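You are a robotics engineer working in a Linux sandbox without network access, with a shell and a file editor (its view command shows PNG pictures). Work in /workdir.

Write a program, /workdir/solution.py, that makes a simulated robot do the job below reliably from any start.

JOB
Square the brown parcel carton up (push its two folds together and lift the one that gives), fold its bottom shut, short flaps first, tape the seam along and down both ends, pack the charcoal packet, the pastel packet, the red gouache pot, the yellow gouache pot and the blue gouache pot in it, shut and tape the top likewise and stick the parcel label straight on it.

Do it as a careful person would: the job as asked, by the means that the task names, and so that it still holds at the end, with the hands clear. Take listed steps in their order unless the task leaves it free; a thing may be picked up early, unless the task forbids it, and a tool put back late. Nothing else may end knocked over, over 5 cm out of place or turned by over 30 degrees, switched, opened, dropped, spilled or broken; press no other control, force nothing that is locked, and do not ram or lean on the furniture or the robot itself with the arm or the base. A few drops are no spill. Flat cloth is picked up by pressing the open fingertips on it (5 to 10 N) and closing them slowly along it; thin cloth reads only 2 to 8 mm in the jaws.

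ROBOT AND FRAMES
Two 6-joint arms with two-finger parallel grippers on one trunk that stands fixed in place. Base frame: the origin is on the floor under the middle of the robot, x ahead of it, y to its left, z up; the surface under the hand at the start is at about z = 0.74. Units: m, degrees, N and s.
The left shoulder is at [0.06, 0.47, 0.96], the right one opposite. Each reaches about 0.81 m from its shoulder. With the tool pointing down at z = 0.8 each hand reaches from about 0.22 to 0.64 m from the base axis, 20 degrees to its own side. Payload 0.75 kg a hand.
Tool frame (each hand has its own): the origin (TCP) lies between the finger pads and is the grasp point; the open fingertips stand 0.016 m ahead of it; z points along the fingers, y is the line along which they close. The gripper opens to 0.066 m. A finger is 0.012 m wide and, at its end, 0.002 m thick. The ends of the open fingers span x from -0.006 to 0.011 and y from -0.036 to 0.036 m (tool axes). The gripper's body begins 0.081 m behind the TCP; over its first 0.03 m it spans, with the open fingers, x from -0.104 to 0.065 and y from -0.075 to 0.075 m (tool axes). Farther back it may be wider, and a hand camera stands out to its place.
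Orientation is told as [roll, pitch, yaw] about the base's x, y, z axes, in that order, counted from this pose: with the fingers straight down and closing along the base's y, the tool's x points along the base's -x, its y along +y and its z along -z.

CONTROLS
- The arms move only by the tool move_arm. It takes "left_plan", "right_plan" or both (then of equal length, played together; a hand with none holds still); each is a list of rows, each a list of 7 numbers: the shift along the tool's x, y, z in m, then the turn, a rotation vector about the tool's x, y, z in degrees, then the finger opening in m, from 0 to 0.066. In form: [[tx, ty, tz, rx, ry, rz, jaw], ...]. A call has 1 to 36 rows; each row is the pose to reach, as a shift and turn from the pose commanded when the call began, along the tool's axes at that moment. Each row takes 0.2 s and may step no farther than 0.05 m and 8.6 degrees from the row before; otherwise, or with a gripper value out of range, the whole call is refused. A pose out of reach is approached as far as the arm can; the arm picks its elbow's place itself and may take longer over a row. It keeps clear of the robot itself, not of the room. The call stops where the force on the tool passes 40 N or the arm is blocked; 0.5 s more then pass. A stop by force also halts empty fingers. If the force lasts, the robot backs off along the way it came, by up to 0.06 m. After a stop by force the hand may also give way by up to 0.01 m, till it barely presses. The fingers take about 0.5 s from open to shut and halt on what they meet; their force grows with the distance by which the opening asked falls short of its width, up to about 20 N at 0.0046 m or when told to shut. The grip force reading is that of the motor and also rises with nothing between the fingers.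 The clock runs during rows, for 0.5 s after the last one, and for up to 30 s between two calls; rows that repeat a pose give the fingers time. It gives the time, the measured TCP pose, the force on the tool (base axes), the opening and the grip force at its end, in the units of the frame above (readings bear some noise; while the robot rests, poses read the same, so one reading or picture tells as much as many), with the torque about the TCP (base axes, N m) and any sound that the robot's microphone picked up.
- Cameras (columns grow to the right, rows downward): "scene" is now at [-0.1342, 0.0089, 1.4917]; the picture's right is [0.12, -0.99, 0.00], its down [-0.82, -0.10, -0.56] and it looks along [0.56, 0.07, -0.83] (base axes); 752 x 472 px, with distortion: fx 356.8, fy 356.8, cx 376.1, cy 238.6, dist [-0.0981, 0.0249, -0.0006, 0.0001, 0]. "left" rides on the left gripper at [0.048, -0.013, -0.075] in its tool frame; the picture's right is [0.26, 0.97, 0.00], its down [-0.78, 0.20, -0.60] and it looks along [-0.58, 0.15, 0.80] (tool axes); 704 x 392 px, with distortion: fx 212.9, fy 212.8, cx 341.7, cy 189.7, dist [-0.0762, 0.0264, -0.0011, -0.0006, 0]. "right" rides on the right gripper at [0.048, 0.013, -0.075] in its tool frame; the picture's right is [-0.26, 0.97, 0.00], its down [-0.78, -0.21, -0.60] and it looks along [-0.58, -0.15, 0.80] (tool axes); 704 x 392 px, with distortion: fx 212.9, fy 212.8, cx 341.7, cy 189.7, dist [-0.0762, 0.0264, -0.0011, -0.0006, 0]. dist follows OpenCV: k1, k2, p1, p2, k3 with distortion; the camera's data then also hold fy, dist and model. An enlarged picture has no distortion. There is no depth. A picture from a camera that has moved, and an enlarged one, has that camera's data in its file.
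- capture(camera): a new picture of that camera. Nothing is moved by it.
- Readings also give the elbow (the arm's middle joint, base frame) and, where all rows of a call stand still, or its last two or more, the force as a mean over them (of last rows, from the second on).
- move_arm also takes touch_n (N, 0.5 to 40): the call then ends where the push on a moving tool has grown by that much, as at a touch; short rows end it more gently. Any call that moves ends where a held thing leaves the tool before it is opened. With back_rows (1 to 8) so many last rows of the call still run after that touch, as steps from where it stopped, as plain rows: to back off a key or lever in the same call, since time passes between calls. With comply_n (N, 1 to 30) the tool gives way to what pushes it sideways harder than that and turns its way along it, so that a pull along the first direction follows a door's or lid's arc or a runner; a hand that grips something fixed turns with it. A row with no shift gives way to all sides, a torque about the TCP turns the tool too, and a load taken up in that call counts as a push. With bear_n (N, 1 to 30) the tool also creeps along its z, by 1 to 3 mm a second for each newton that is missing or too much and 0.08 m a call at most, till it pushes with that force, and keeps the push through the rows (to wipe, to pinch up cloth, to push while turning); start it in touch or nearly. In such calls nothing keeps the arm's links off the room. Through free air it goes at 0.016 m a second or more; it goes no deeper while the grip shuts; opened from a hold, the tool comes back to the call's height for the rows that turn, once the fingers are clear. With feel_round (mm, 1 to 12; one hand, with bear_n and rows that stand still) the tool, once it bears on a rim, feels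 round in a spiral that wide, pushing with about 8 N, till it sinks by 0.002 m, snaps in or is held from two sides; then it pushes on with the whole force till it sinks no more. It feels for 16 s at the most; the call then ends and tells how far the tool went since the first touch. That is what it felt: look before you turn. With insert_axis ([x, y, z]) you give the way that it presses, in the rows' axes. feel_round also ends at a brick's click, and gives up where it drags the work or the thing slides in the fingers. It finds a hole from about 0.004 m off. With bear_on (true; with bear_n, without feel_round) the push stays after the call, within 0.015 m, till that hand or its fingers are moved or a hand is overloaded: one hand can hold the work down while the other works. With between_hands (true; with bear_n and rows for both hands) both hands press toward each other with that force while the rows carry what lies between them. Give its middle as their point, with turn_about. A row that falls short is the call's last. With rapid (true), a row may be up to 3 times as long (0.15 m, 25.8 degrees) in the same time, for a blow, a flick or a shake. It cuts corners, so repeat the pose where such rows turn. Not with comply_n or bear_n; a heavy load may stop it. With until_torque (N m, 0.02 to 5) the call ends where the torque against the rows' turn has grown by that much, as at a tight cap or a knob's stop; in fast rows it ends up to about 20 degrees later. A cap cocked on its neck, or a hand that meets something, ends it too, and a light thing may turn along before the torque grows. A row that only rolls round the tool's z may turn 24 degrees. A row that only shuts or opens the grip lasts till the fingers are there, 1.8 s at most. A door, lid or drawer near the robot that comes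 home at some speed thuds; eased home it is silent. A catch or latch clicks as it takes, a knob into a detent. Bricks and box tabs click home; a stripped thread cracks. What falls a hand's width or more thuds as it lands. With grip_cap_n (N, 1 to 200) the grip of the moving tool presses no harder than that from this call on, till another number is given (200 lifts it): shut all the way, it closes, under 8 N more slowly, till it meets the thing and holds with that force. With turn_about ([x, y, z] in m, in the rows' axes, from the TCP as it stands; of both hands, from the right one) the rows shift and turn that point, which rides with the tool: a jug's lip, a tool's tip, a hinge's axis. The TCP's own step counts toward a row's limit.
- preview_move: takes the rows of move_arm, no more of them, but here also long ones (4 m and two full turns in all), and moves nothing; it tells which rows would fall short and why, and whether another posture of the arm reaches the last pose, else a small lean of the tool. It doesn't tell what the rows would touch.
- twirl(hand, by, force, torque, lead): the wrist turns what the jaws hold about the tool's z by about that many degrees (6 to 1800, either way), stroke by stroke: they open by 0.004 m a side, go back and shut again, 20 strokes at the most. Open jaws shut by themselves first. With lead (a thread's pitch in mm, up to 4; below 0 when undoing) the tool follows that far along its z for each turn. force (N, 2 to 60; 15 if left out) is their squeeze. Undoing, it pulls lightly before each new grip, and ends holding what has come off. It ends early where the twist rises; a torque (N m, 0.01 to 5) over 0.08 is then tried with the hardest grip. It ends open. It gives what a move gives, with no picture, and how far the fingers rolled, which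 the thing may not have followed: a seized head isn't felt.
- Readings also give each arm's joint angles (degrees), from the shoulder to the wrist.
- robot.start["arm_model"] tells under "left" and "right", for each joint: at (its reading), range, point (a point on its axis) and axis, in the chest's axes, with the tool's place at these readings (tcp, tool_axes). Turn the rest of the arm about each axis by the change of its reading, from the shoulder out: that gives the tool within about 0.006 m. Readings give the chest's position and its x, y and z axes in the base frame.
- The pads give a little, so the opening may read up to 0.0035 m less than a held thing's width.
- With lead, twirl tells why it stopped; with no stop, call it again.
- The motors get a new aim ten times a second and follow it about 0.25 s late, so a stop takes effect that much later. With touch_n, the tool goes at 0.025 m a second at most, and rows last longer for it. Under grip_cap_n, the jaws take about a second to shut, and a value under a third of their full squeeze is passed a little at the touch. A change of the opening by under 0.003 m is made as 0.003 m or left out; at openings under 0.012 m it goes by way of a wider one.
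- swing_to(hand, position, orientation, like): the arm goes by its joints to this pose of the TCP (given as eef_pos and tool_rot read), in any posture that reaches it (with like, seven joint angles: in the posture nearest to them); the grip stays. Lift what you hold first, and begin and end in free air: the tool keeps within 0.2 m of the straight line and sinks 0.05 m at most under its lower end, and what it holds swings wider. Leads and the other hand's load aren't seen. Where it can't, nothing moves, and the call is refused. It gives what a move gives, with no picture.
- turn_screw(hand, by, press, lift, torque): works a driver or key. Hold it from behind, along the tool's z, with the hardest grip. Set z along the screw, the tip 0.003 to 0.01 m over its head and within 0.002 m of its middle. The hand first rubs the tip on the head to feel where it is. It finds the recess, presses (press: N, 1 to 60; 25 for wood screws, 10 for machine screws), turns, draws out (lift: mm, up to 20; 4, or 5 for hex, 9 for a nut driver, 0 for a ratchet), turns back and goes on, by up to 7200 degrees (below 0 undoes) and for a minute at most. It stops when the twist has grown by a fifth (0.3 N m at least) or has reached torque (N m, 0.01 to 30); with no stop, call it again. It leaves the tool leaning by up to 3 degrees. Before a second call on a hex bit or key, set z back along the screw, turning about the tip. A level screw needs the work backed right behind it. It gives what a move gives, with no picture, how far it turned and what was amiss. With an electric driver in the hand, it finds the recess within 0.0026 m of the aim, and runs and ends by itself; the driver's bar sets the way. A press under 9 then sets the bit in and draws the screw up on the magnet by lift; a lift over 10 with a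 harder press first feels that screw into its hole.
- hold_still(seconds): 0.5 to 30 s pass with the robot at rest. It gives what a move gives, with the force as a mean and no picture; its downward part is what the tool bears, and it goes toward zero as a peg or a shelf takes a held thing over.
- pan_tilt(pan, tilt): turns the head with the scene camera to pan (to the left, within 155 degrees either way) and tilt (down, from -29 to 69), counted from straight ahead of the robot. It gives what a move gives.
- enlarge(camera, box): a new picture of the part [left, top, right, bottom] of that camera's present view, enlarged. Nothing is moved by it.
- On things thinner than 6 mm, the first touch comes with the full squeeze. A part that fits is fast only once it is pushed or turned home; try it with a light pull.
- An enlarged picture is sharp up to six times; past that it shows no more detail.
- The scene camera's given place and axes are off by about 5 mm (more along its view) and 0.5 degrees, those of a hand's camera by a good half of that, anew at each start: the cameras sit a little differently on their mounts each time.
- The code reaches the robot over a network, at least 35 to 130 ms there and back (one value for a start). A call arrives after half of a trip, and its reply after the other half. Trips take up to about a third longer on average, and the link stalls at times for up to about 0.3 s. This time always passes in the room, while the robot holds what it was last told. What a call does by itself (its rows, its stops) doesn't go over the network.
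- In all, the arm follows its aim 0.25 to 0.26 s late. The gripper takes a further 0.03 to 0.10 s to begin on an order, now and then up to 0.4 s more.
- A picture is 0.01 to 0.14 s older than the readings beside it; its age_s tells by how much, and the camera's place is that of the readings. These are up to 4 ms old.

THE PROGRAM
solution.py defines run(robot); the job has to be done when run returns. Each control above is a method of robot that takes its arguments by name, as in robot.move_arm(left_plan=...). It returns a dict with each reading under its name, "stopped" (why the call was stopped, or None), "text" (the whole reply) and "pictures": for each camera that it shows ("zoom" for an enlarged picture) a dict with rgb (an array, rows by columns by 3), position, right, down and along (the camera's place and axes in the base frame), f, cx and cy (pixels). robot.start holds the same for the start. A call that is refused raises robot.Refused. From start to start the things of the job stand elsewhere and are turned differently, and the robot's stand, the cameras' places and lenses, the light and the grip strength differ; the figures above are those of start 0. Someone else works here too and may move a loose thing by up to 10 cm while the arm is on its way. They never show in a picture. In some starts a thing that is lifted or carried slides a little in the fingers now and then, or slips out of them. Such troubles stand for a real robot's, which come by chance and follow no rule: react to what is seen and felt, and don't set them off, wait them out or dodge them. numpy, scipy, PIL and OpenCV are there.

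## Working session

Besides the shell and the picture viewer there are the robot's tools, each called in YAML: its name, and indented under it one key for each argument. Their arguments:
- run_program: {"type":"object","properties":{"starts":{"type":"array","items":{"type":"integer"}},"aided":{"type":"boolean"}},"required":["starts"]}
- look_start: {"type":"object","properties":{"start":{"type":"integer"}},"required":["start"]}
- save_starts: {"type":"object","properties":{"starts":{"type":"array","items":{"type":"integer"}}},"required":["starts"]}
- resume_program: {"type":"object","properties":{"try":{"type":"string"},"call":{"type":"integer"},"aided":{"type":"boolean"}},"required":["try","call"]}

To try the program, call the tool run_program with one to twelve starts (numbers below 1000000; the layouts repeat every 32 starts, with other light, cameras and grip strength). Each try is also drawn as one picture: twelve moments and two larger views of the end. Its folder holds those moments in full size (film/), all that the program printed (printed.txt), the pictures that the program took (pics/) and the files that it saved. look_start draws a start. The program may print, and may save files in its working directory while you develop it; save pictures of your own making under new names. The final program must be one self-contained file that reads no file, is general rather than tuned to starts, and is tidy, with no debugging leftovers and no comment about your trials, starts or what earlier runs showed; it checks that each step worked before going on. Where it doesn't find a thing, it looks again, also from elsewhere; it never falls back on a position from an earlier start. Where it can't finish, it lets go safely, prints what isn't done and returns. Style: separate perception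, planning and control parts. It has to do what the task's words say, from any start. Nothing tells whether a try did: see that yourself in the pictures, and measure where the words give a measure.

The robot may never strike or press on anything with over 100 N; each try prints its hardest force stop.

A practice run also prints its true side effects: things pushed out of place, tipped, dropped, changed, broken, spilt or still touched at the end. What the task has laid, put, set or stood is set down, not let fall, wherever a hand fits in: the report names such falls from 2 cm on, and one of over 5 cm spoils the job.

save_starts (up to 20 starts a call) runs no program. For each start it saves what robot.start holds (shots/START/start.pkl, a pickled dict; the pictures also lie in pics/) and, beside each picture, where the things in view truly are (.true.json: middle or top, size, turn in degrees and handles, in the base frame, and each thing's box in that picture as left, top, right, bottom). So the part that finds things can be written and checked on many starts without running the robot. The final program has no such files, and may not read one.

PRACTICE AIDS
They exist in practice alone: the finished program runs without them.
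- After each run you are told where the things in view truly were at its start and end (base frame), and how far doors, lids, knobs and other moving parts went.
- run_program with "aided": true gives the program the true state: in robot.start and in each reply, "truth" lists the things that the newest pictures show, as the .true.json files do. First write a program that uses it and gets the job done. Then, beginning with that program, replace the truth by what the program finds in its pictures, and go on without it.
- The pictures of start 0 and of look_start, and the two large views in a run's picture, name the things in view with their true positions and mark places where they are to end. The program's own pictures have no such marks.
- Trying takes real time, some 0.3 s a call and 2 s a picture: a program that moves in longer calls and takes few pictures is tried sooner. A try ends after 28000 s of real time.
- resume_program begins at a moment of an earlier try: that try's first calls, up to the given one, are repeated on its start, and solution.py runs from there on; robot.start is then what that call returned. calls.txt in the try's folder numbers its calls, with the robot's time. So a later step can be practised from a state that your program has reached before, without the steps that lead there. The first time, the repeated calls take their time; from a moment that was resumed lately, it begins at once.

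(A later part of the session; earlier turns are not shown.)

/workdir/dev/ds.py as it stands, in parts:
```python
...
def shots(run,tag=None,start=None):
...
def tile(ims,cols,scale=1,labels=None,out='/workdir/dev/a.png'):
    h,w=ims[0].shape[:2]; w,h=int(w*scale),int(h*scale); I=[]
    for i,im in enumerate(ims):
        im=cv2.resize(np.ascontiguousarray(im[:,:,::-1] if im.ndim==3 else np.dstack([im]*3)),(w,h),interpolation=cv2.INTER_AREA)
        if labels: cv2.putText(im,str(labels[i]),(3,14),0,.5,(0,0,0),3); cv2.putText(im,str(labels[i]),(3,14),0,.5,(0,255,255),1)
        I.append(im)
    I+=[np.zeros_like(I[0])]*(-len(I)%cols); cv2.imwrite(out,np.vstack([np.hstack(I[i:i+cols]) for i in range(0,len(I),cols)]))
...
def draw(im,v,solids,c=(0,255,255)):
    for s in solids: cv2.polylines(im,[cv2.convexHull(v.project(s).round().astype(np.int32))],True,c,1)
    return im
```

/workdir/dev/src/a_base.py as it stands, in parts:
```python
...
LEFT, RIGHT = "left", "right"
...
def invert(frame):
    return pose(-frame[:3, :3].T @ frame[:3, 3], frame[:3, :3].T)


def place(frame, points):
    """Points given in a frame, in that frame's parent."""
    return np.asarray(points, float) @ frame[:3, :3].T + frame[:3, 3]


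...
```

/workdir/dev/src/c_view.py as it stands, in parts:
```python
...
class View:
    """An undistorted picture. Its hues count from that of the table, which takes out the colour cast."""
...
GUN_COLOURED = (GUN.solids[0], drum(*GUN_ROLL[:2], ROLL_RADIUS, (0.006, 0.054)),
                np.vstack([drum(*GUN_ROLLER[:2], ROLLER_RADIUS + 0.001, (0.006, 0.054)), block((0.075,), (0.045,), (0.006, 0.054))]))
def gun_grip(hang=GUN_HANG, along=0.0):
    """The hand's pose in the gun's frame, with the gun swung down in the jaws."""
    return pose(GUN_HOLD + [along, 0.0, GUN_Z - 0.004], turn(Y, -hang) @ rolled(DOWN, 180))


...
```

```bash
cd /workdir/dev; python3 rep.py 61 6 160 240 | awk 'NR%2==1 || /rip/' | cut -c1-75 | sed -n '1,14p;30,52p'; cat > /tmp/q2.py <<'E'
import sys; sys.path.insert(0,'/workdir/dev')
from ds import *
S=[s for s in shots(61) if s['tag'] in ('held_gun','hand','inspect_tape')]
ims=[]
for s in S:
    im=s['pic']['rgb'].copy()
    if s['tag']=='held_gun':
        v=View(s['pic'],s['mount'],s['hue']); draw(im,v,[place(s['tool'][RIGHT]@invert(gun_grip()),c) for c in GUN_COLOURED])
    ims.append(cv2.resize(im,(752,472)))
tile(ims,3,0.55,[str(s['n']) for s in S])
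E
python3 /tmp/q2.py
```

```text
160 148 -90 20 105 | 148 -92 17 105 | 153 -100 13 105 b 372 -85 -36 
163 152 6 -31 113 | 152 5 -35 114 | 158 -2 -40 113 b 372 -85 -36 
165 142 6 -28 116 | 141 4 -28 116 | 145 -2 -31 116 b 372 -85 -36 
167 133 6 -24 118 | 133 3 -26 118 | 138 -4 -30 117 b 372 -85 -36 
169 123 6 -21 120 | 127 1 -25 120 | 134 -5 -31 119 b 372 -86 -36 
171 117 6 -19 121 | 125 3 -25 121 | 132 -5 -32 119 b 372 -86 -36 
173 111 6 -17 123 | 120 1 -24 122 | 134 -6 -36 118 b 372 -86 -36 
175 105 6 -15 124 | 116 1 -23 123 | 133 -6 -38 118 b 372 -86 -36 
176 102 6 -14 125 | 113 1 -22 124 | 133 -6 -40 117 b 372 -86 -36 rip
177 96 6 -12 126 | 113 1 -20 125 | 133 -4 -39 117 b 371 -86 -36 
179 95 6 16 125 | 112 3 11 123 | 134 -3 -9 116 b 371 -86 -36 rip
180 95 6 32 123 | 96 6 32 123 | 99 -1 24 122 b 371 -86 -36 rip
181 92 6 58 120 | 94 8 57 120 | 98 2 50 119 b 371 -86 -36 
183 106 7 59 100 | 107 7 58 100 | 114 -1 52 99 b 371 -86 -36 
215 14 -2 3 94 | 11 0 16 94 | 15 -4 11 95 b 373 -86 -36 
216 -30 -4 3 91 | -30 0 17 92 | -27 -4 12 92 b 373 -86 -36 rip
217 -76 -5 3 89 | -75 -3 16 89 | -71 -9 11 89 b 373 -86 -36 rip
218 -130 -6 3 86 | -131 -1 15 86 | -127 -5 10 87 b 373 -86 -36 rip
219 -146 -6 62 80 | -147 -8 64 80 | -142 -10 59 81 b 373 -86 -36 
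222 -189 -2 -35 35 | -188 -2 -36 35 | -179 -1 -39 36 b 373 -86 -36 
224 -164 8 -17 38 | -165 9 4 39 | -157 7 -1 40 b 374 -86 -36 
226 -155 8 -13 36 | -155 8 -4 36 | -147 5 -8 37 b 374 -86 -36 
228 -145 8 -8 33 | -146 7 -2 34 | -138 6 -6 36 b 374 -86 -36 
230 -137 8 -4 31 | -139 8 1 33 | -138 6 -11 37 b 374 -86 -36 
232 -130 8 -1 30 | -136 7 2 31 | -137 3 -13 37 b 374 -86 -36 rip
234 -126 8 10 29 | -134 9 10 31 | -138 3 -9 37 b 374 -86 -36 
235 -125 9 -4 28 | -133 9 -8 30 | -139 -3 -28 37 b 374 -86 -36 rip
236 -123 9 -17 28 | -132 8 -20 30 | -139 -6 -42 38 b 374 -86 -36 rip
238 -119 9 -27 41 | -128 7 -33 43 | -144 -13 -53 52 b 374 -86 -36 snap
240 147 -87 28 105 | 144 -85 25 108 | 143 -100 18 108 b 375 -85 -36 
```

View /workdir/dev/a.png

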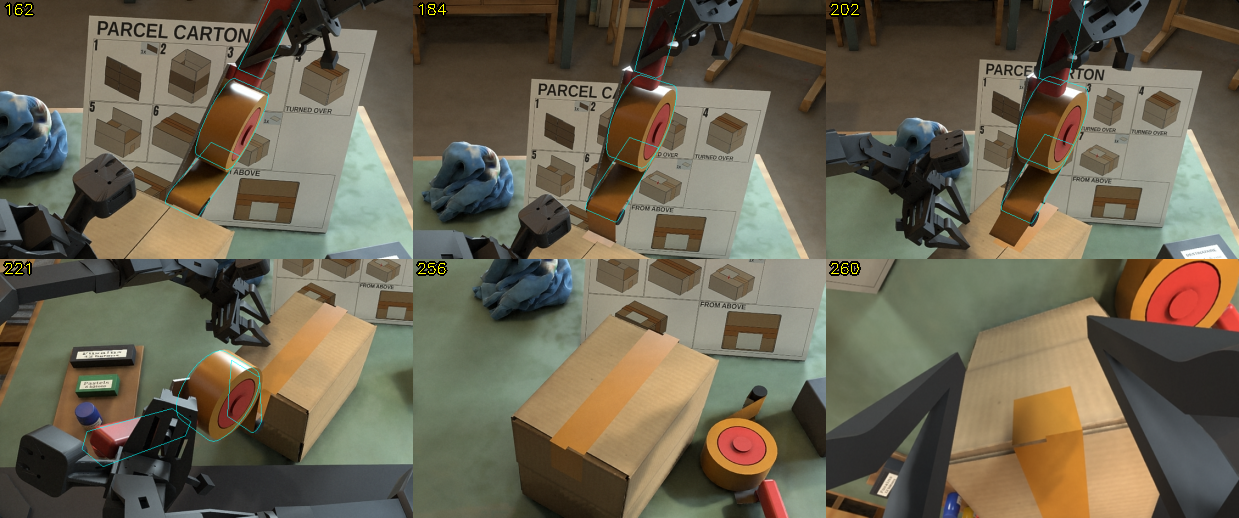

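```bash
cd /workdir && wc dev/src/*.py && ls dev
```

```text
  155   600  4776 dev/src/a_base.py
  374  2077 17916 dev/src/b_control.py
  567  3092 27346 dev/src/c_view.py
  398  2454 18322 dev/src/d_plan.py
  548  2552 27264 dev/src/e_job.py
 2042 10775 95624 total
__pycache__
a.png
armfit.py
b.png
build.py
c.png
chain.sh
deck.png
design.py
drift.py
dry.py
dry_patch.py
ds.py
ed.py
exp.py
exp_chain.py
exp_flip.py
fit1.py
fit2.py
last.sh
lay.py
lg.py
lh.py
lib0.py
lib1.py
m0.png
m12.png
m4.png
m8.png
mont.py
ortho.py
out.sh
overlay.py
rep.py
s1.py
src
t1.py
t2.py
t3.py
t4.py
t_things.py
tile.py
tips.py
tips2.py
```

```bash
cd /workdir && cat dev/src/e_job.py
```

```text
# ======================================================================================
# The job
# ======================================================================================

WORK_AREA = {FLAT_CARTON: ([0.37, 0.03], 0.17), GUN: ([0.38, -0.27], 0.16), LABEL: ([0.42, -0.42], 0.15),
             **{good: ([0.41, 0.41], 0.2) for good in GOODS}}
TRIES = 4


class Job:
    """Each step begins with a look, so that it can be tried again after any trouble."""

    def __init__(self, robot):
        self.arms = Arms(robot)
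        self.eyes = Eyes(self.arms)
        self.gun = self.gun_home = self.grip = self.carton = None
        self.untaped = []
        self.failures = 0

    def steps(self):
        return [("calibrating", self.calibrate),
                ("drawing the tape gun aside", self.draw_gun_aside),
                ("squaring the carton", self.square),
                ("standing it bottom up", partial(self.stand_up, standing(FOLDING_PLACE, BOTTOM_UP_Z))),
                ("shutting and taping the bottom", partial(self.seal, FOLDING_PLACE, BOTTOM_TAPING_PLACE)),
                ("tipping the carton over", self.tip_over),
                ("standing it upright", partial(self.stand_up, standing(PACKING_PLACE, UPRIGHT_Z))),
                ("spreading its flaps", self.spread_long_flaps),
                *[(f"packing the {good.name}", partial(self.pack, good)) for good in GOODS],
                ("shutting and taping the top", partial(self.seal, PACKING_PLACE, TOP_TAPING_PLACE))]

    def attempt(self, step):
        for self.failures in range(TRIES):
            try:
                return step()
            except Trouble as trouble:
                print('  !! TROUBLE', DEV.n, trouble)
                last = trouble
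                self.withdraw()
        raise last

    def withdraw(self):
        """Puts the gun down, lets go of the carton and takes the hands out of the way."""
        arms = self.arms
        if self.grip is not None:
            self.put_gun_down()
        arms.busy.clear()
        working = [hand for hand in HANDS if not arms.parked(hand)]
        if working:
            arms.grip({hand: min(arms.width(hand) + 0.015, JAW_OPEN) for hand in working})
        for hand in working:
            arms.move({hand: away(hand, arms.wanted(hand))})
        self.park()

    def reach(self, paths):
        """Brings hands to the start of their paths."""
        for hand, path in paths.items():
            self.arms.travel(hand, path)

    def park(self, hands=HANDS):
        for hand in hands:
            self.arms.park(hand)

    def hover(self, thing, frame, paths_for):
        """Brings the hands near a thing, and again if it has been moved meanwhile. Gives its frame."""
        for _ in range(TRIES):
            self.reach(paths_for(frame))
            before, frame = frame, self.eyes.find(thing, frame[:2, 3])
            if close(before, frame, 0.015, 10) and not self.arms.parked(*paths_for(frame)):
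                return frame
            print('  !! MOVED', thing.name, fr(before), fr(frame), tru(thing.name))
        raise Trouble(f"the {thing.name} does not stay put")

    def look_at_carton(self, *other_states):
        self.park()
        self.carton = self.eyes.find_carton(self.carton, *other_states)
        return self.carton.frame

    def go_to_carton(self, jaws, paths):
        """Brings the hands to the start of their paths, and makes sure that the carton is still there."""
        self.arms.grip(jaws)
        self.reach(paths)
        seen = self.eyes.carton(self.carton)
        if seen is not None and not close(seen.frame, self.carton.frame, 0.02, 10):
            raise Trouble("the carton has been moved")

    # Getting ready --------------------------------------------------------------------

    def calibrate(self):
        arms, eyes = self.arms, self.eyes
        arms.grip({hand: JAW_OPEN for hand in HANDS})
        for hand in HANDS:
            arms.synchronise(hand)
            arms.glide(hand, [PARK_JOINTS])
        eyes.turn_head(0)
        eyes.learn_table_hue()
        for hand in HANDS:
            seen = 0
            for joints in SURVEY_POSTURES:
                arms.glide(hand, [joints, joints])
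                seen += eyes.sight_fingertips(hand)
            arms.glide(hand, [PARK_JOINTS])
            if seen < len(SURVEY_POSTURES):
                raise Trouble(f"the {hand} fingertips are not to be seen")
        if eyes.update_calibration() > 0.002:
            raise Trouble("the camera and the arms do not agree")

    def feel_table(self, hand, tool):
        """Touches the table from just above it, and corrects the calibration by what is felt."""
        arms = self.arms
        corners = tip_corners(JAW_OPEN)
        arms.follow({hand: raised(tool, TABLE_Z + 0.002 - place(tool, corners)[:, 2].min())}, step=0.01)
        if arms.feel_down(hand) and place(arms.measured(hand), corners)[:, 2].min() < TABLE_Z + 0.0055:
            self.eyes.calibration.touches += [(hand, arms.told(hand), corners, TABLE_Z)] * 3
            self.eyes.update_calibration()
        arms.move({hand: raised(tool, 0.015)}, step=0.01)

    def draw_gun_aside(self):
        self.gun = self.eyes.find(GUN, *WORK_AREA[GUN])
        self.draw_gun(gun_aside(self.eyes.room([place(self.gun, corners) for corners in GUN_BULK]), self.gun))

    def draw_gun(self, goal):
        """Slides the lying gun over the table."""
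        self.grasp_gun(FULL_GRIP, [gun_hold(goal)])
        self.arms.follow({RIGHT: gun_hold(goal)}, step=0.012)
        self.let_go_of_gun()
        self.park()
        self.gun = self.eyes.find(GUN, goal[:2, 3])
        if not close(self.gun, goal, 0.02, 12):
            raise Trouble("the gun has not come along")

    def grasp_gun(self, force, later):
        """Takes the lying gun by its handle, in a posture that also suits later poses."""
        arms = self.arms
        arms.grip({RIGHT: JAW_OPEN})
        self.gun = self.hover(GUN, self.gun, lambda gun: {RIGHT: [raised(gun_hold(gun), 0.1), gun_hold(gun), *later]})
        self.gun_home = self.gun if self.gun_home is None else self.gun_home
        arms.follow({RIGHT: [raised(gun_hold(self.gun), 0.05), gun_hold(self.gun)]}, step=0.015)
        arms.grip({RIGHT: 0.0}, force)
        if abs(arms.width(RIGHT) - HANDLE_WIDTH) > 0.005:
            raise Trouble("the gun's handle is not in the jaws")

    def let_go_of_gun(self):
        self.grip, self.arms.load[RIGHT] = None, NO_LOAD
        self.arms.busy.discard(RIGHT)
        self.arms.grip({RIGHT: JAW_OPEN})
        self.arms.follow({RIGHT: raised(self.arms.wanted(RIGHT), 0.12)})

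    # Squaring -------------------------------------------------------------------------

    def square(self):
        if self.carton is None or self.carton.angle < 15:
            self.carton = Tube.of(self.lay_carton_ready(), 2)
        self.open_carton(self.carton.flat, self.carton.angle, FOLD_HEIGHTS[self.failures])
        self.look_at_carton(*[Tube.of(self.carton.flat, angle) for angle in (2, 30)])
        if self.carton.angle < 55:
            raise Trouble("the carton does not stay open")

    def lay_carton_ready(self):
        """Slides the flat carton to where the fingers can get at both folds. Gives its frame."""
        arms, eyes = self.arms, self.eyes
        arms.grip({hand: JAW_OPEN for hand in HANDS})
        flat = eyes.find(FLAT_CARTON, *WORK_AREA[FLAT_CARTON])
        goal = squaring_place(eyes.room(FLAT_CARTON.at(flat)))
        for attempt in range(TRIES):
            if close(flat, goal, 0.008 + 0.004 * attempt, 3 + attempt):
                return flat
            flat = self.hover(FLAT_CARTON, flat, lambda frame: both(on_flat_carton, [frame, frame, goal], [0.08, 0, 0]))
            arms.follow(both(on_flat_carton, [flat] * 2, [0.02, -0.004]), step=0.012)
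            arms.follow(both(on_flat_carton, [goal], [-0.004]), step=0.012, angle=2)
            arms.follow(both(on_flat_carton, [goal], [0.08]))
            flat = eyes.find(FLAT_CARTON, goal[:2, 3], 0.15)
            print('flat', fr(flat), 'goal', fr(goal))
        raise Trouble("the flat carton cannot be slid into the clear")

    def open_carton(self, flat, start, height):
        """Pushes the folds together and lifts the right one, to well beyond square for the creases to set."""
        arms = self.arms

        def folds(angles, squeezes):
            return both(lambda hand, angle, squeeze: at_fold(hand, flat, angle, squeeze, height * (hand == RIGHT)),
                        angles, squeezes)

        beside = {hand: path[0] for hand, path in folds([start], [-0.012]).items()}
        later = folds(np.linspace(start, OVERBEND, 6), [0.0] * 6)
        self.go_to_carton({hand: JAW_OPEN for hand in HANDS}, {hand: [raised(beside[hand], 0.08)] + later[hand] for hand in HANDS})
        arms.follow({hand: raised(beside[hand], 0.02) for hand in HANDS})
        for hand in HANDS if start < 15 else [LEFT]:
            self.feel_table(hand, beside[hand])
        for _ in range(3):
            arms.follow(folds([start] * 2, [-0.008, -0.003]), step=0.005, hold=1)
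            if max(abs(arms.lag(hand)[2]) for hand in HANDS) < 0.001:
                break
            arms.take_up_lag(*HANDS)
            arms.follow({hand: raised(beside[hand], 0.012) for hand in HANDS})
        arms.follow(folds([start], [0.012]), step=0.005, hold=1)
        show(arms, 'pre'); angles('wall')
        angle = start
        for rising in np.array_split(np.arange(start + 2, 91, 2), 5):
            arms.follow(folds(rising, np.interp(rising, [35, 90], [0.012, 0.007])), step=0.012)
            show(arms, 'th%d' % rising[-1]); angles('wall')
            angle = rising[-1]
            if (arms.lag(RIGHT) - arms.lag(LEFT)) @ flat[:3, 0] > 0.05:
                break
        else:
            beyond = np.arange(95, OVERBEND + 1, 5)
            arms.follow(folds(beyond, [0.005] * len(beyond)), step=0.015)
            show(arms, 'over'); angles('wall')
            arms.wait(30)
            back = np.arange(OVERBEND - 5, 84, -5)
            arms.follow(folds(back, np.interp(back, [90, 110], [0.002, 0.007])), step=0.015)
            start = angle = 85
        if angle > start:
            back = np.linspace(angle, start, 8)
            arms.follow(folds(back, [0.004] * 8), step=0.015)
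        arms.follow({hand: off_fold(hand, arms.wanted(hand), flat) for hand in HANDS}, step=0.012)
        self.carton = Tube.of(flat, 75)
        angles('wall')

    # Moving the carton ----------------------------------------------------------------

    def stand_up(self, goal):
        """Takes the lying carton by its near short flaps, squares it and stands it up."""
        if isinstance(self.carton, Tube):
            self.look_at_carton()
            lying = self.carton
            try:
                self.carry_by_flaps(standing_up(replace(lying, angle=90).frame, goal), lying.angle)
            finally:
                self.withdraw()
                self.look_at_carton(Carton(goal), lying)
        if isinstance(self.carton, Tube):
            raise Trouble("the carton is still lying")

    def carry_by_flaps(self, frames, angle=90.0):
        """Pinches both short flaps, takes the carton through the frames and leaves it there."""
        arms, carton, count = self.arms, self.carton.frame, len(frames)
        approach = both(round_short_flap, [raised(carton, 0.06), carton, carton], [angle] * 3, [0] * 3, [0.065, 0.05, 0])
        carrying = both(round_short_flap, frames, [90] * count, [0, 0] + [10] * (count - 2))
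        self.go_to_carton({hand: 0.055 for hand in HANDS}, {hand: approach[hand] + carrying[hand] for hand in HANDS})
        arms.follow(approach, step=0.02)
        arms.grip({hand: 0.0 for hand in HANDS}, GENTLE_GRIP)
        show(arms, 'pinch'); angles('wall')
        if not all(0.001 < arms.width(hand) < 0.007 for hand in HANDS):
            raise Trouble("a flap is not in the jaws")
        arms.follow(carrying, step=0.016, angle=3.5, despite_slip=True)
        show(arms, 'down'); angles('wall')
        arms.grip({hand: PUSHING_JAW for hand in HANDS})
        arms.follow(both(round_short_flap, frames[-1:], [90], [10], [0.055]))
        self.park()

    def carry_by_walls(self, hold, frames):
        """Squeezes the carton between the hands, takes it through the frames and leaves it there."""
        arms, frame = self.arms, self.carton.frame

        def holding(frames, gap):
            return both(hold.at, frames, [gap] * len(frames))

        approach = {hand: hold.way_to(hand, frame) for hand in HANDS}
        self.go_to_carton({hand: hold.jaw for hand in HANDS},
                          {hand: approach[hand] + holding(frames, 0.0)[hand] for hand in HANDS})
        arms.follow(approach)
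        gap = -hold.squeeze
        arms.follow(holding([frame], gap), step=0.008, hold=1)
        for first in range(0, len(frames), 4):
            give = (arms.lag(RIGHT) - arms.lag(LEFT)) @ frame[:3, 0] / 2
            print(DEV.n, 'carry %d gap %d give %d' % (first, gap * 1e3, give * 1e3), holdrep(arms))
            if first and give < 0.3 * hold.squeeze:
                break
            gap = np.clip(gap + give - hold.squeeze, -hold.squeeze - 0.012, -hold.squeeze + 0.004)
            arms.follow(holding(frames[first:first + 4], gap), step=0.015, angle=3.5)
            frame = frames[first:first + 4][-1]
        arms.follow(holding([frame], 0.015), step=0.012)
        arms.follow({hand: hold.way_to(hand, frame)[::-1] for hand in HANDS})
        self.park()

    def bring_carton(self, spot, distance, angle):
        """Sees to it that the standing carton is near enough to a place."""
        goal = standing(spot, self.carton.frame[2, 3])
        for attempt in range(TRIES):
            if close(self.look_at_carton(), goal, distance + 0.004 * attempt, angle + attempt):
                return
            frames = sliding(self.carton.frame, goal)
            if max(self.carton.short) < 45:
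                self.carry_by_flaps([raised(frame, 0.003) for frame in frames] + [goal])
            else:
                self.carry_by_walls(sliding_hold(goal), frames)
            self.carton = replace(self.carton, frame=goal)
        raise Trouble("the carton cannot be brought into place")

    def tip_over(self):
        if isinstance(self.carton, Carton):
            self.bring_carton(TIPPING_PLACE, 0.02, 8)
            frames = tipping(self.carton.frame)
            self.carry_by_walls(TIPPING_HOLD, frames)
            self.look_at_carton(Tube(*frames[-1][:2, 3], yaw_of(frames[-1]), 90, shut=True))
        if isinstance(self.carton, Carton):
            raise Trouble("the carton is still standing")

    # Folding --------------------------------------------------------------------------

    def seal(self, folding_place, taping_place):
        """Folds the upper flaps shut and tapes them."""
        if max(self.carton.long) < 30:
            self.bring_carton(folding_place, 0.03, 12)
            self.fold_short_flaps()
            self.untaped = list(STROKES)
        else:
            self.look_at_carton(*self.carton.sprung())
        self.bring_carton(taping_place, 0.012, 5)
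        self.gun = self.eyes.find(GUN, self.gun[:2, 3])
        self.fold_long_flaps()
        self.take_gun()
        self.tape()
        self.withdraw()
        self.inspect_tape()

    def fold_short_flaps(self):
        """Bends the short flaps in well beyond level, for them to stay about level."""
        arms, carton = self.arms, self.carton.frame
        inward = np.linspace(-20, SHORT_OVERBEND, 20)
        paths = both(on_short_flap, [raised(carton, 0.06)] + [carton] * 20, np.r_[inward[0], inward])
        self.go_to_carton({hand: PUSHING_JAW for hand in HANDS}, paths)
        arms.follow(paths, step=0.015)
        self.carton = replace(self.carton, short=(90, 90))
        show(arms, 'short'); angles('flap')
        arms.wait(10 + 10 * min(self.failures, 2))
        arms.follow(both(on_short_flap, [carton] * 6 + [raised(carton, 0.06)], np.r_[np.linspace(SHORT_OVERBEND, 60, 6), 60]))
        angles('flap')

    def spread_long_flaps(self):
        """Bends the long flaps outward, to make room for the hand."""
        self.bring_carton(PACKING_PLACE, 0.02, 8)
        arms, carton = self.arms, self.carton.frame
        outward = np.linspace(-22, 72, 12)
        paths = both(spreading, [raised(carton, 0.06)] + [carton] * 12, np.r_[outward[0], outward])
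        self.go_to_carton({hand: 0.0 for hand in HANDS}, paths)
        arms.follow(paths, step=0.015)
        show(arms, 'spread'); angles('top')
        arms.follow(both(spreading, [carton] * 3 + [raised(carton, 0.07)], [50, 30, 15, 15]))
        self.carton = replace(self.carton, long=(-SPREAD, -SPREAD))
        self.look_at_carton()
        angles('top')
        if max(self.carton.long) > -8:
            raise Trouble("a long flap still stands in the way")

    def fold_long_flaps(self):
        """Folds the long flaps shut, and leaves the left hand holding both down."""
        arms, carton = self.arms, self.carton.frame
        start = min(*self.carton.long, 0)
        inward = np.linspace(start - 10, 90, 14)
        paths = both(on_long_flap, [raised(carton, 0.08)] + [carton] * 15, np.r_[inward[0], inward[0], inward],
                     [0.3 * start / 1000 - 0.012] * 2 + [0.0] * 14)
        self.go_to_carton({LEFT: HOLDING_JAW, RIGHT: PUSHING_JAW}, paths)
        arms.follow(paths, step=0.015, tries=1)
        self.carton = replace(self.carton, long=(60, 60))
        arms.follow(both(on_long_flap, [carton], [90], [0.014]), step=0.005, hold=10)
        show(arms, 'long'); angles('flap')
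        arms.follow({LEFT: [on_long_flap(LEFT, carton, 90, 0.008), astride_seam(carton, 0.008), astride_seam(carton, 0.016)]},
                    step=0.012)
        arms.busy.add(LEFT)
        arms.follow({RIGHT: raised(on_long_flap(RIGHT, carton, 90), 0.06)})
        arms.park(RIGHT)
        show(arms, 'astride'); angles('flap')
        if arms.lag(LEFT)[2] > 0.028:
            raise Trouble("the long flaps do not shut")
        self.carton = replace(self.carton, long=(90, 90))
        seen = self.eyes.carton(self.carton)
        self.carton = seen or self.carton

    # Packing --------------------------------------------------------------------------

    def pack(self, good):
        """Takes one of the goods from the board, and sets it down in its slot."""
        self.bring_carton(PACKING_PLACE, 0.03, 14)
        arms, eyes, carton, grip = self.arms, self.eyes, self.carton.frame, goods_grip(good, self.failures > 0)
        others = [eyes.spot(other, *WORK_AREA[other]) for other in GOODS[GOODS.index(good) + 1:]]
        found = eyes.find(good, *WORK_AREA[good])
        if within(carton, found):
            return
        way_in = [frame @ grip for frame in into_slot(good, carton)]

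        def way_down(frame):
            hold = goods_hold(good, frame, carton, [other for other in others if other is not None]) @ grip
            return [raised(hold, CLEAR_OF_FLAPS - frame[2, 3]), raised(hold, 0.05), hold]

        arms.grip({LEFT: JAW_OPEN})
        found = self.hover(good, found, lambda frame: {LEFT: way_down(frame) + way_down(frame)[:1] + way_in})
        high, above, hold = way_down(found)
        arms.follow({LEFT: [high, above]}, hold=1)
        arms.take_up_lag(LEFT)
        arms.follow({LEFT: hold}, step=0.012)
        print(good.name, 'found', fr(found), 'true', tru(good.name))
        arms.grip({LEFT: 0.0}, GENTLE_GRIP)
        show(arms, 'grip', [LEFT])
        if not 0.034 < arms.width(LEFT) < 0.056:
            raise Trouble(f"the {good.name} is not in the jaws")
        try:
            arms.follow({LEFT: [high, *way_in[:3]]}, step=0.02, hold=1)
        except Slipped:
            raise
        except Trouble:
            arms.follow({LEFT: [way_in[0], high, hold]})
            raise
        arms.take_up_lag(LEFT)
        arms.follow({LEFT: raised(way_in[3], 0.003 + 0.012 * (self.failures > 0))}, step=0.008)
        arms.feel_down(LEFT, 0.008 + 0.012 * (self.failures > 0))
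        show(arms, 'set', [LEFT]); inhand(self, good, grip)
        arms.grip({LEFT: arms.width(LEFT) + 0.009})
        arms.follow({LEFT: [raised(way_in[3], 0.03), way_in[1], way_in[0]]}, step=0.015)
        inhand(self, good, grip)

    # Taping ---------------------------------------------------------------------------

    def take_gun(self):
        """Lifts the gun in a light grip, so that it swings down onto its rest, and then grips it hard."""
        arms, carton = self.arms, self.carton.frame
        later = way_to_seam(self.gun, carton) + [gun_on(carton, *waypoint) for stroke in STROKES for waypoint in stroke.coming]
        for _ in range(TRIES):
            self.grasp_gun(13, [lifting(self.gun)] + [frame @ gun_grip() for frame in later])
            self.hold_gun(gun_grip())
            try:
                arms.follow({RIGHT: lifting(self.gun)}, step=0.015, hold=3)
                arms.grip({RIGHT: 0.0}, FULL_GRIP)
                show(arms, 'lifted', [RIGHT], True)
                return self.move_gun(way_to_seam(self.gun, carton))
            except Slipped:
                self.let_go_of_gun()
        raise Trouble("the gun keeps slipping out of the jaws")

    def hold_gun(self, grip):
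        self.grip = grip
        self.arms.busy.add(RIGHT)
        self.arms.load[RIGHT] = (GUN_MASS, place(invert(grip), GUN_WEIGHT_AT))

    def move_gun(self, frames, **options):
        try:
            self.arms.follow({RIGHT: [frame @ self.grip for frame in frames]}, **options)
        except Slipped:
            self.grip, self.arms.load[RIGHT] = None, NO_LOAD
            raise

    def roll(self, waypoints, aside=0.0, **options):
        seam = self.carton.frame @ pose(aside * Y)
        self.move_gun([gun_on(seam, *waypoint) for waypoint in waypoints], **options)

    def roller_lag(self):
        roller = place(invert(self.grip), ROLLER)
        return place(self.arms.measured(RIGHT), roller) - place(self.arms.wanted(RIGHT), roller)

    def stroke(self, stroke, aside):
        """Lays tape along one face, pressing till it is heard to come off the roll. False if it never is."""
        arms, pressing, rolling = self.arms, np.array(stroke.pressing, float), np.array(stroke.rolling)
        normal = unit(self.carton.frame[:3, :3] @ (pressing[0] * -X if pressing[0] else Z))
        self.roll(stroke.coming, aside, step=0.015)
        arms.anchor(RIGHT)
        seen = self.eyes.held_gun()
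        self.hold_gun(self.grip if seen is None else seen)
        depth, heard = -0.016, arms.sounds.count("rip")
        self.roll([stroke.coming[-1], rolling[0] + depth * pressing], aside, step=0.01, hold=1)
        arms.take_up_lag(RIGHT)
        while True:
            depth += np.clip(0.5 * (FIRM_LAG - self.roller_lag() @ normal), 0.003, 0.005)
            self.roll([rolling[0] + depth * pressing], aside, step=0.005, hold=1)
            if depth > 0.04 or arms.sounds.count("rip") > heard or self.roller_lag() @ normal > FIRM_LAG:
                break
        depth += stroke.extra
        for waypoint in rolling:
            self.roll([waypoint + depth * pressing], aside, step=0.007, angle=3)
            if waypoint[1] < 0.02: rep = gunrep(self, waypoint + depth * pressing)
            depth += np.clip(FIRM_LAG - self.roller_lag() @ normal, 0.0, 0.002)
        print(rep, 'depth', mm(depth), 'rips', arms.sounds.count('rip') - heard, 'aside', mm(aside))
        self.roll(stroke.leaving, aside, step=0.012)
        return arms.sounds.count("rip") > heard

    def tape(self):
        """Tapes the seam that the left hand holds shut, and goes again over what is seen to have stayed bare."""
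        arms, carton = self.arms, self.carton.frame
        misses, astride = {stroke: 0 for stroke in STROKES}, True
        for _ in range(TRIES):
            for stroke in list(self.untaped):
                if stroke in STROKES[2:] and astride:
                    if ALONG_FAR_HALF in self.untaped:
                        break
                    arms.follow({LEFT: [astride_seam(carton, -0.02), beside_seam(carton, -0.02), beside_seam(carton, 0.016)]},
                                step=0.015)
                    astride = False
                if self.stroke(stroke, SIDESTEPS[misses[stroke] % len(SIDESTEPS)]):
                    self.untaped.remove(stroke)
                else:
                    misses[stroke] += 1
            self.move_gun(off_carton(carton, arms.wanted(RIGHT) @ invert(self.grip)) + [beyond_carton(carton)])
            self.review_tape(self.eyes.look(place(carton, LID * Z), 0.17), STROKES[1:])
            if not self.untaped:
                return

    def review_tape(self, view, strokes):
        """Notes which of the strokes a picture shows to be done, and which not."""
        for stroke in strokes:
            shown = [taped(view, self.carton.frame, spot) for spot in stroke.spots]
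            print('   tape', STROKES.index(stroke), ''.join({None: '?', True: '#', False: '.'}[s] for s in shown))
            if False in shown:
                self.untaped = [other for other in STROKES if other is stroke or other in self.untaped]
            elif None not in shown and stroke in self.untaped:
                self.untaped.remove(stroke)

    def inspect_tape(self):
        """Looks over the whole length of the tape, with the hands off the carton."""
        arms, carton = self.arms, self.look_at_carton(*self.carton.sprung())
        self.review_tape(self.eyes.look(place(carton, LID * Z), 0.17), STROKES[1:])
        way = behind_far_wall(carton)
        arms.grip({RIGHT: JAW_OPEN})
        arms.travel(RIGHT, way)
        arms.follow({RIGHT: way})
        self.review_tape(self.eyes.look_from(RIGHT), STROKES[:1])
        arms.follow({RIGHT: way[0]})
        self.park()
        if self.untaped:
            raise Trouble("the tape has not taken all along")

    def put_gun_down(self):
        """Stands the gun on its roller and lowers the handle, in a light grip that lets it swing back."""
        arms, beyond = self.arms, beyond_carton(self.carton.frame)
        touching_down, lying_flat = laying_down(self.gun, self.grip)
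        high = shifted(touching_down @ invert(self.grip), [0.0, -0.03, 0.11])
        self.move_gun(off_carton(self.carton.frame, arms.wanted(RIGHT) @ invert(self.grip)) + [beyond] + swung(beyond, high))
        arms.follow({RIGHT: [shifted(touching_down, [0.0, -0.01, 0.05]), raised(touching_down, 0.01)]})
        arms.follow({RIGHT: raised(touching_down, -0.004)}, step=0.005)
        arms.grip({RIGHT: 0.0}, 12)
        arms.load[RIGHT] = NO_LOAD
        arms.follow({RIGHT: lying_flat}, step=0.012)
        show(arms, 'flat', [RIGHT]); print(tru('red tape gun'))
        self.let_go_of_gun()
        arms.park(RIGHT)


def run(robot):
    job = Job(robot)
    steps = job.steps()
    for index, (name, step) in enumerate(steps):
        try:
            job.attempt(step)
        except Trouble as trouble:
            print(f"Stopped because {trouble}. Not done: {', '.join(name for name, _ in steps[index:])}.")
            return
    print("The parcel is packed, taped and labelled.")
```

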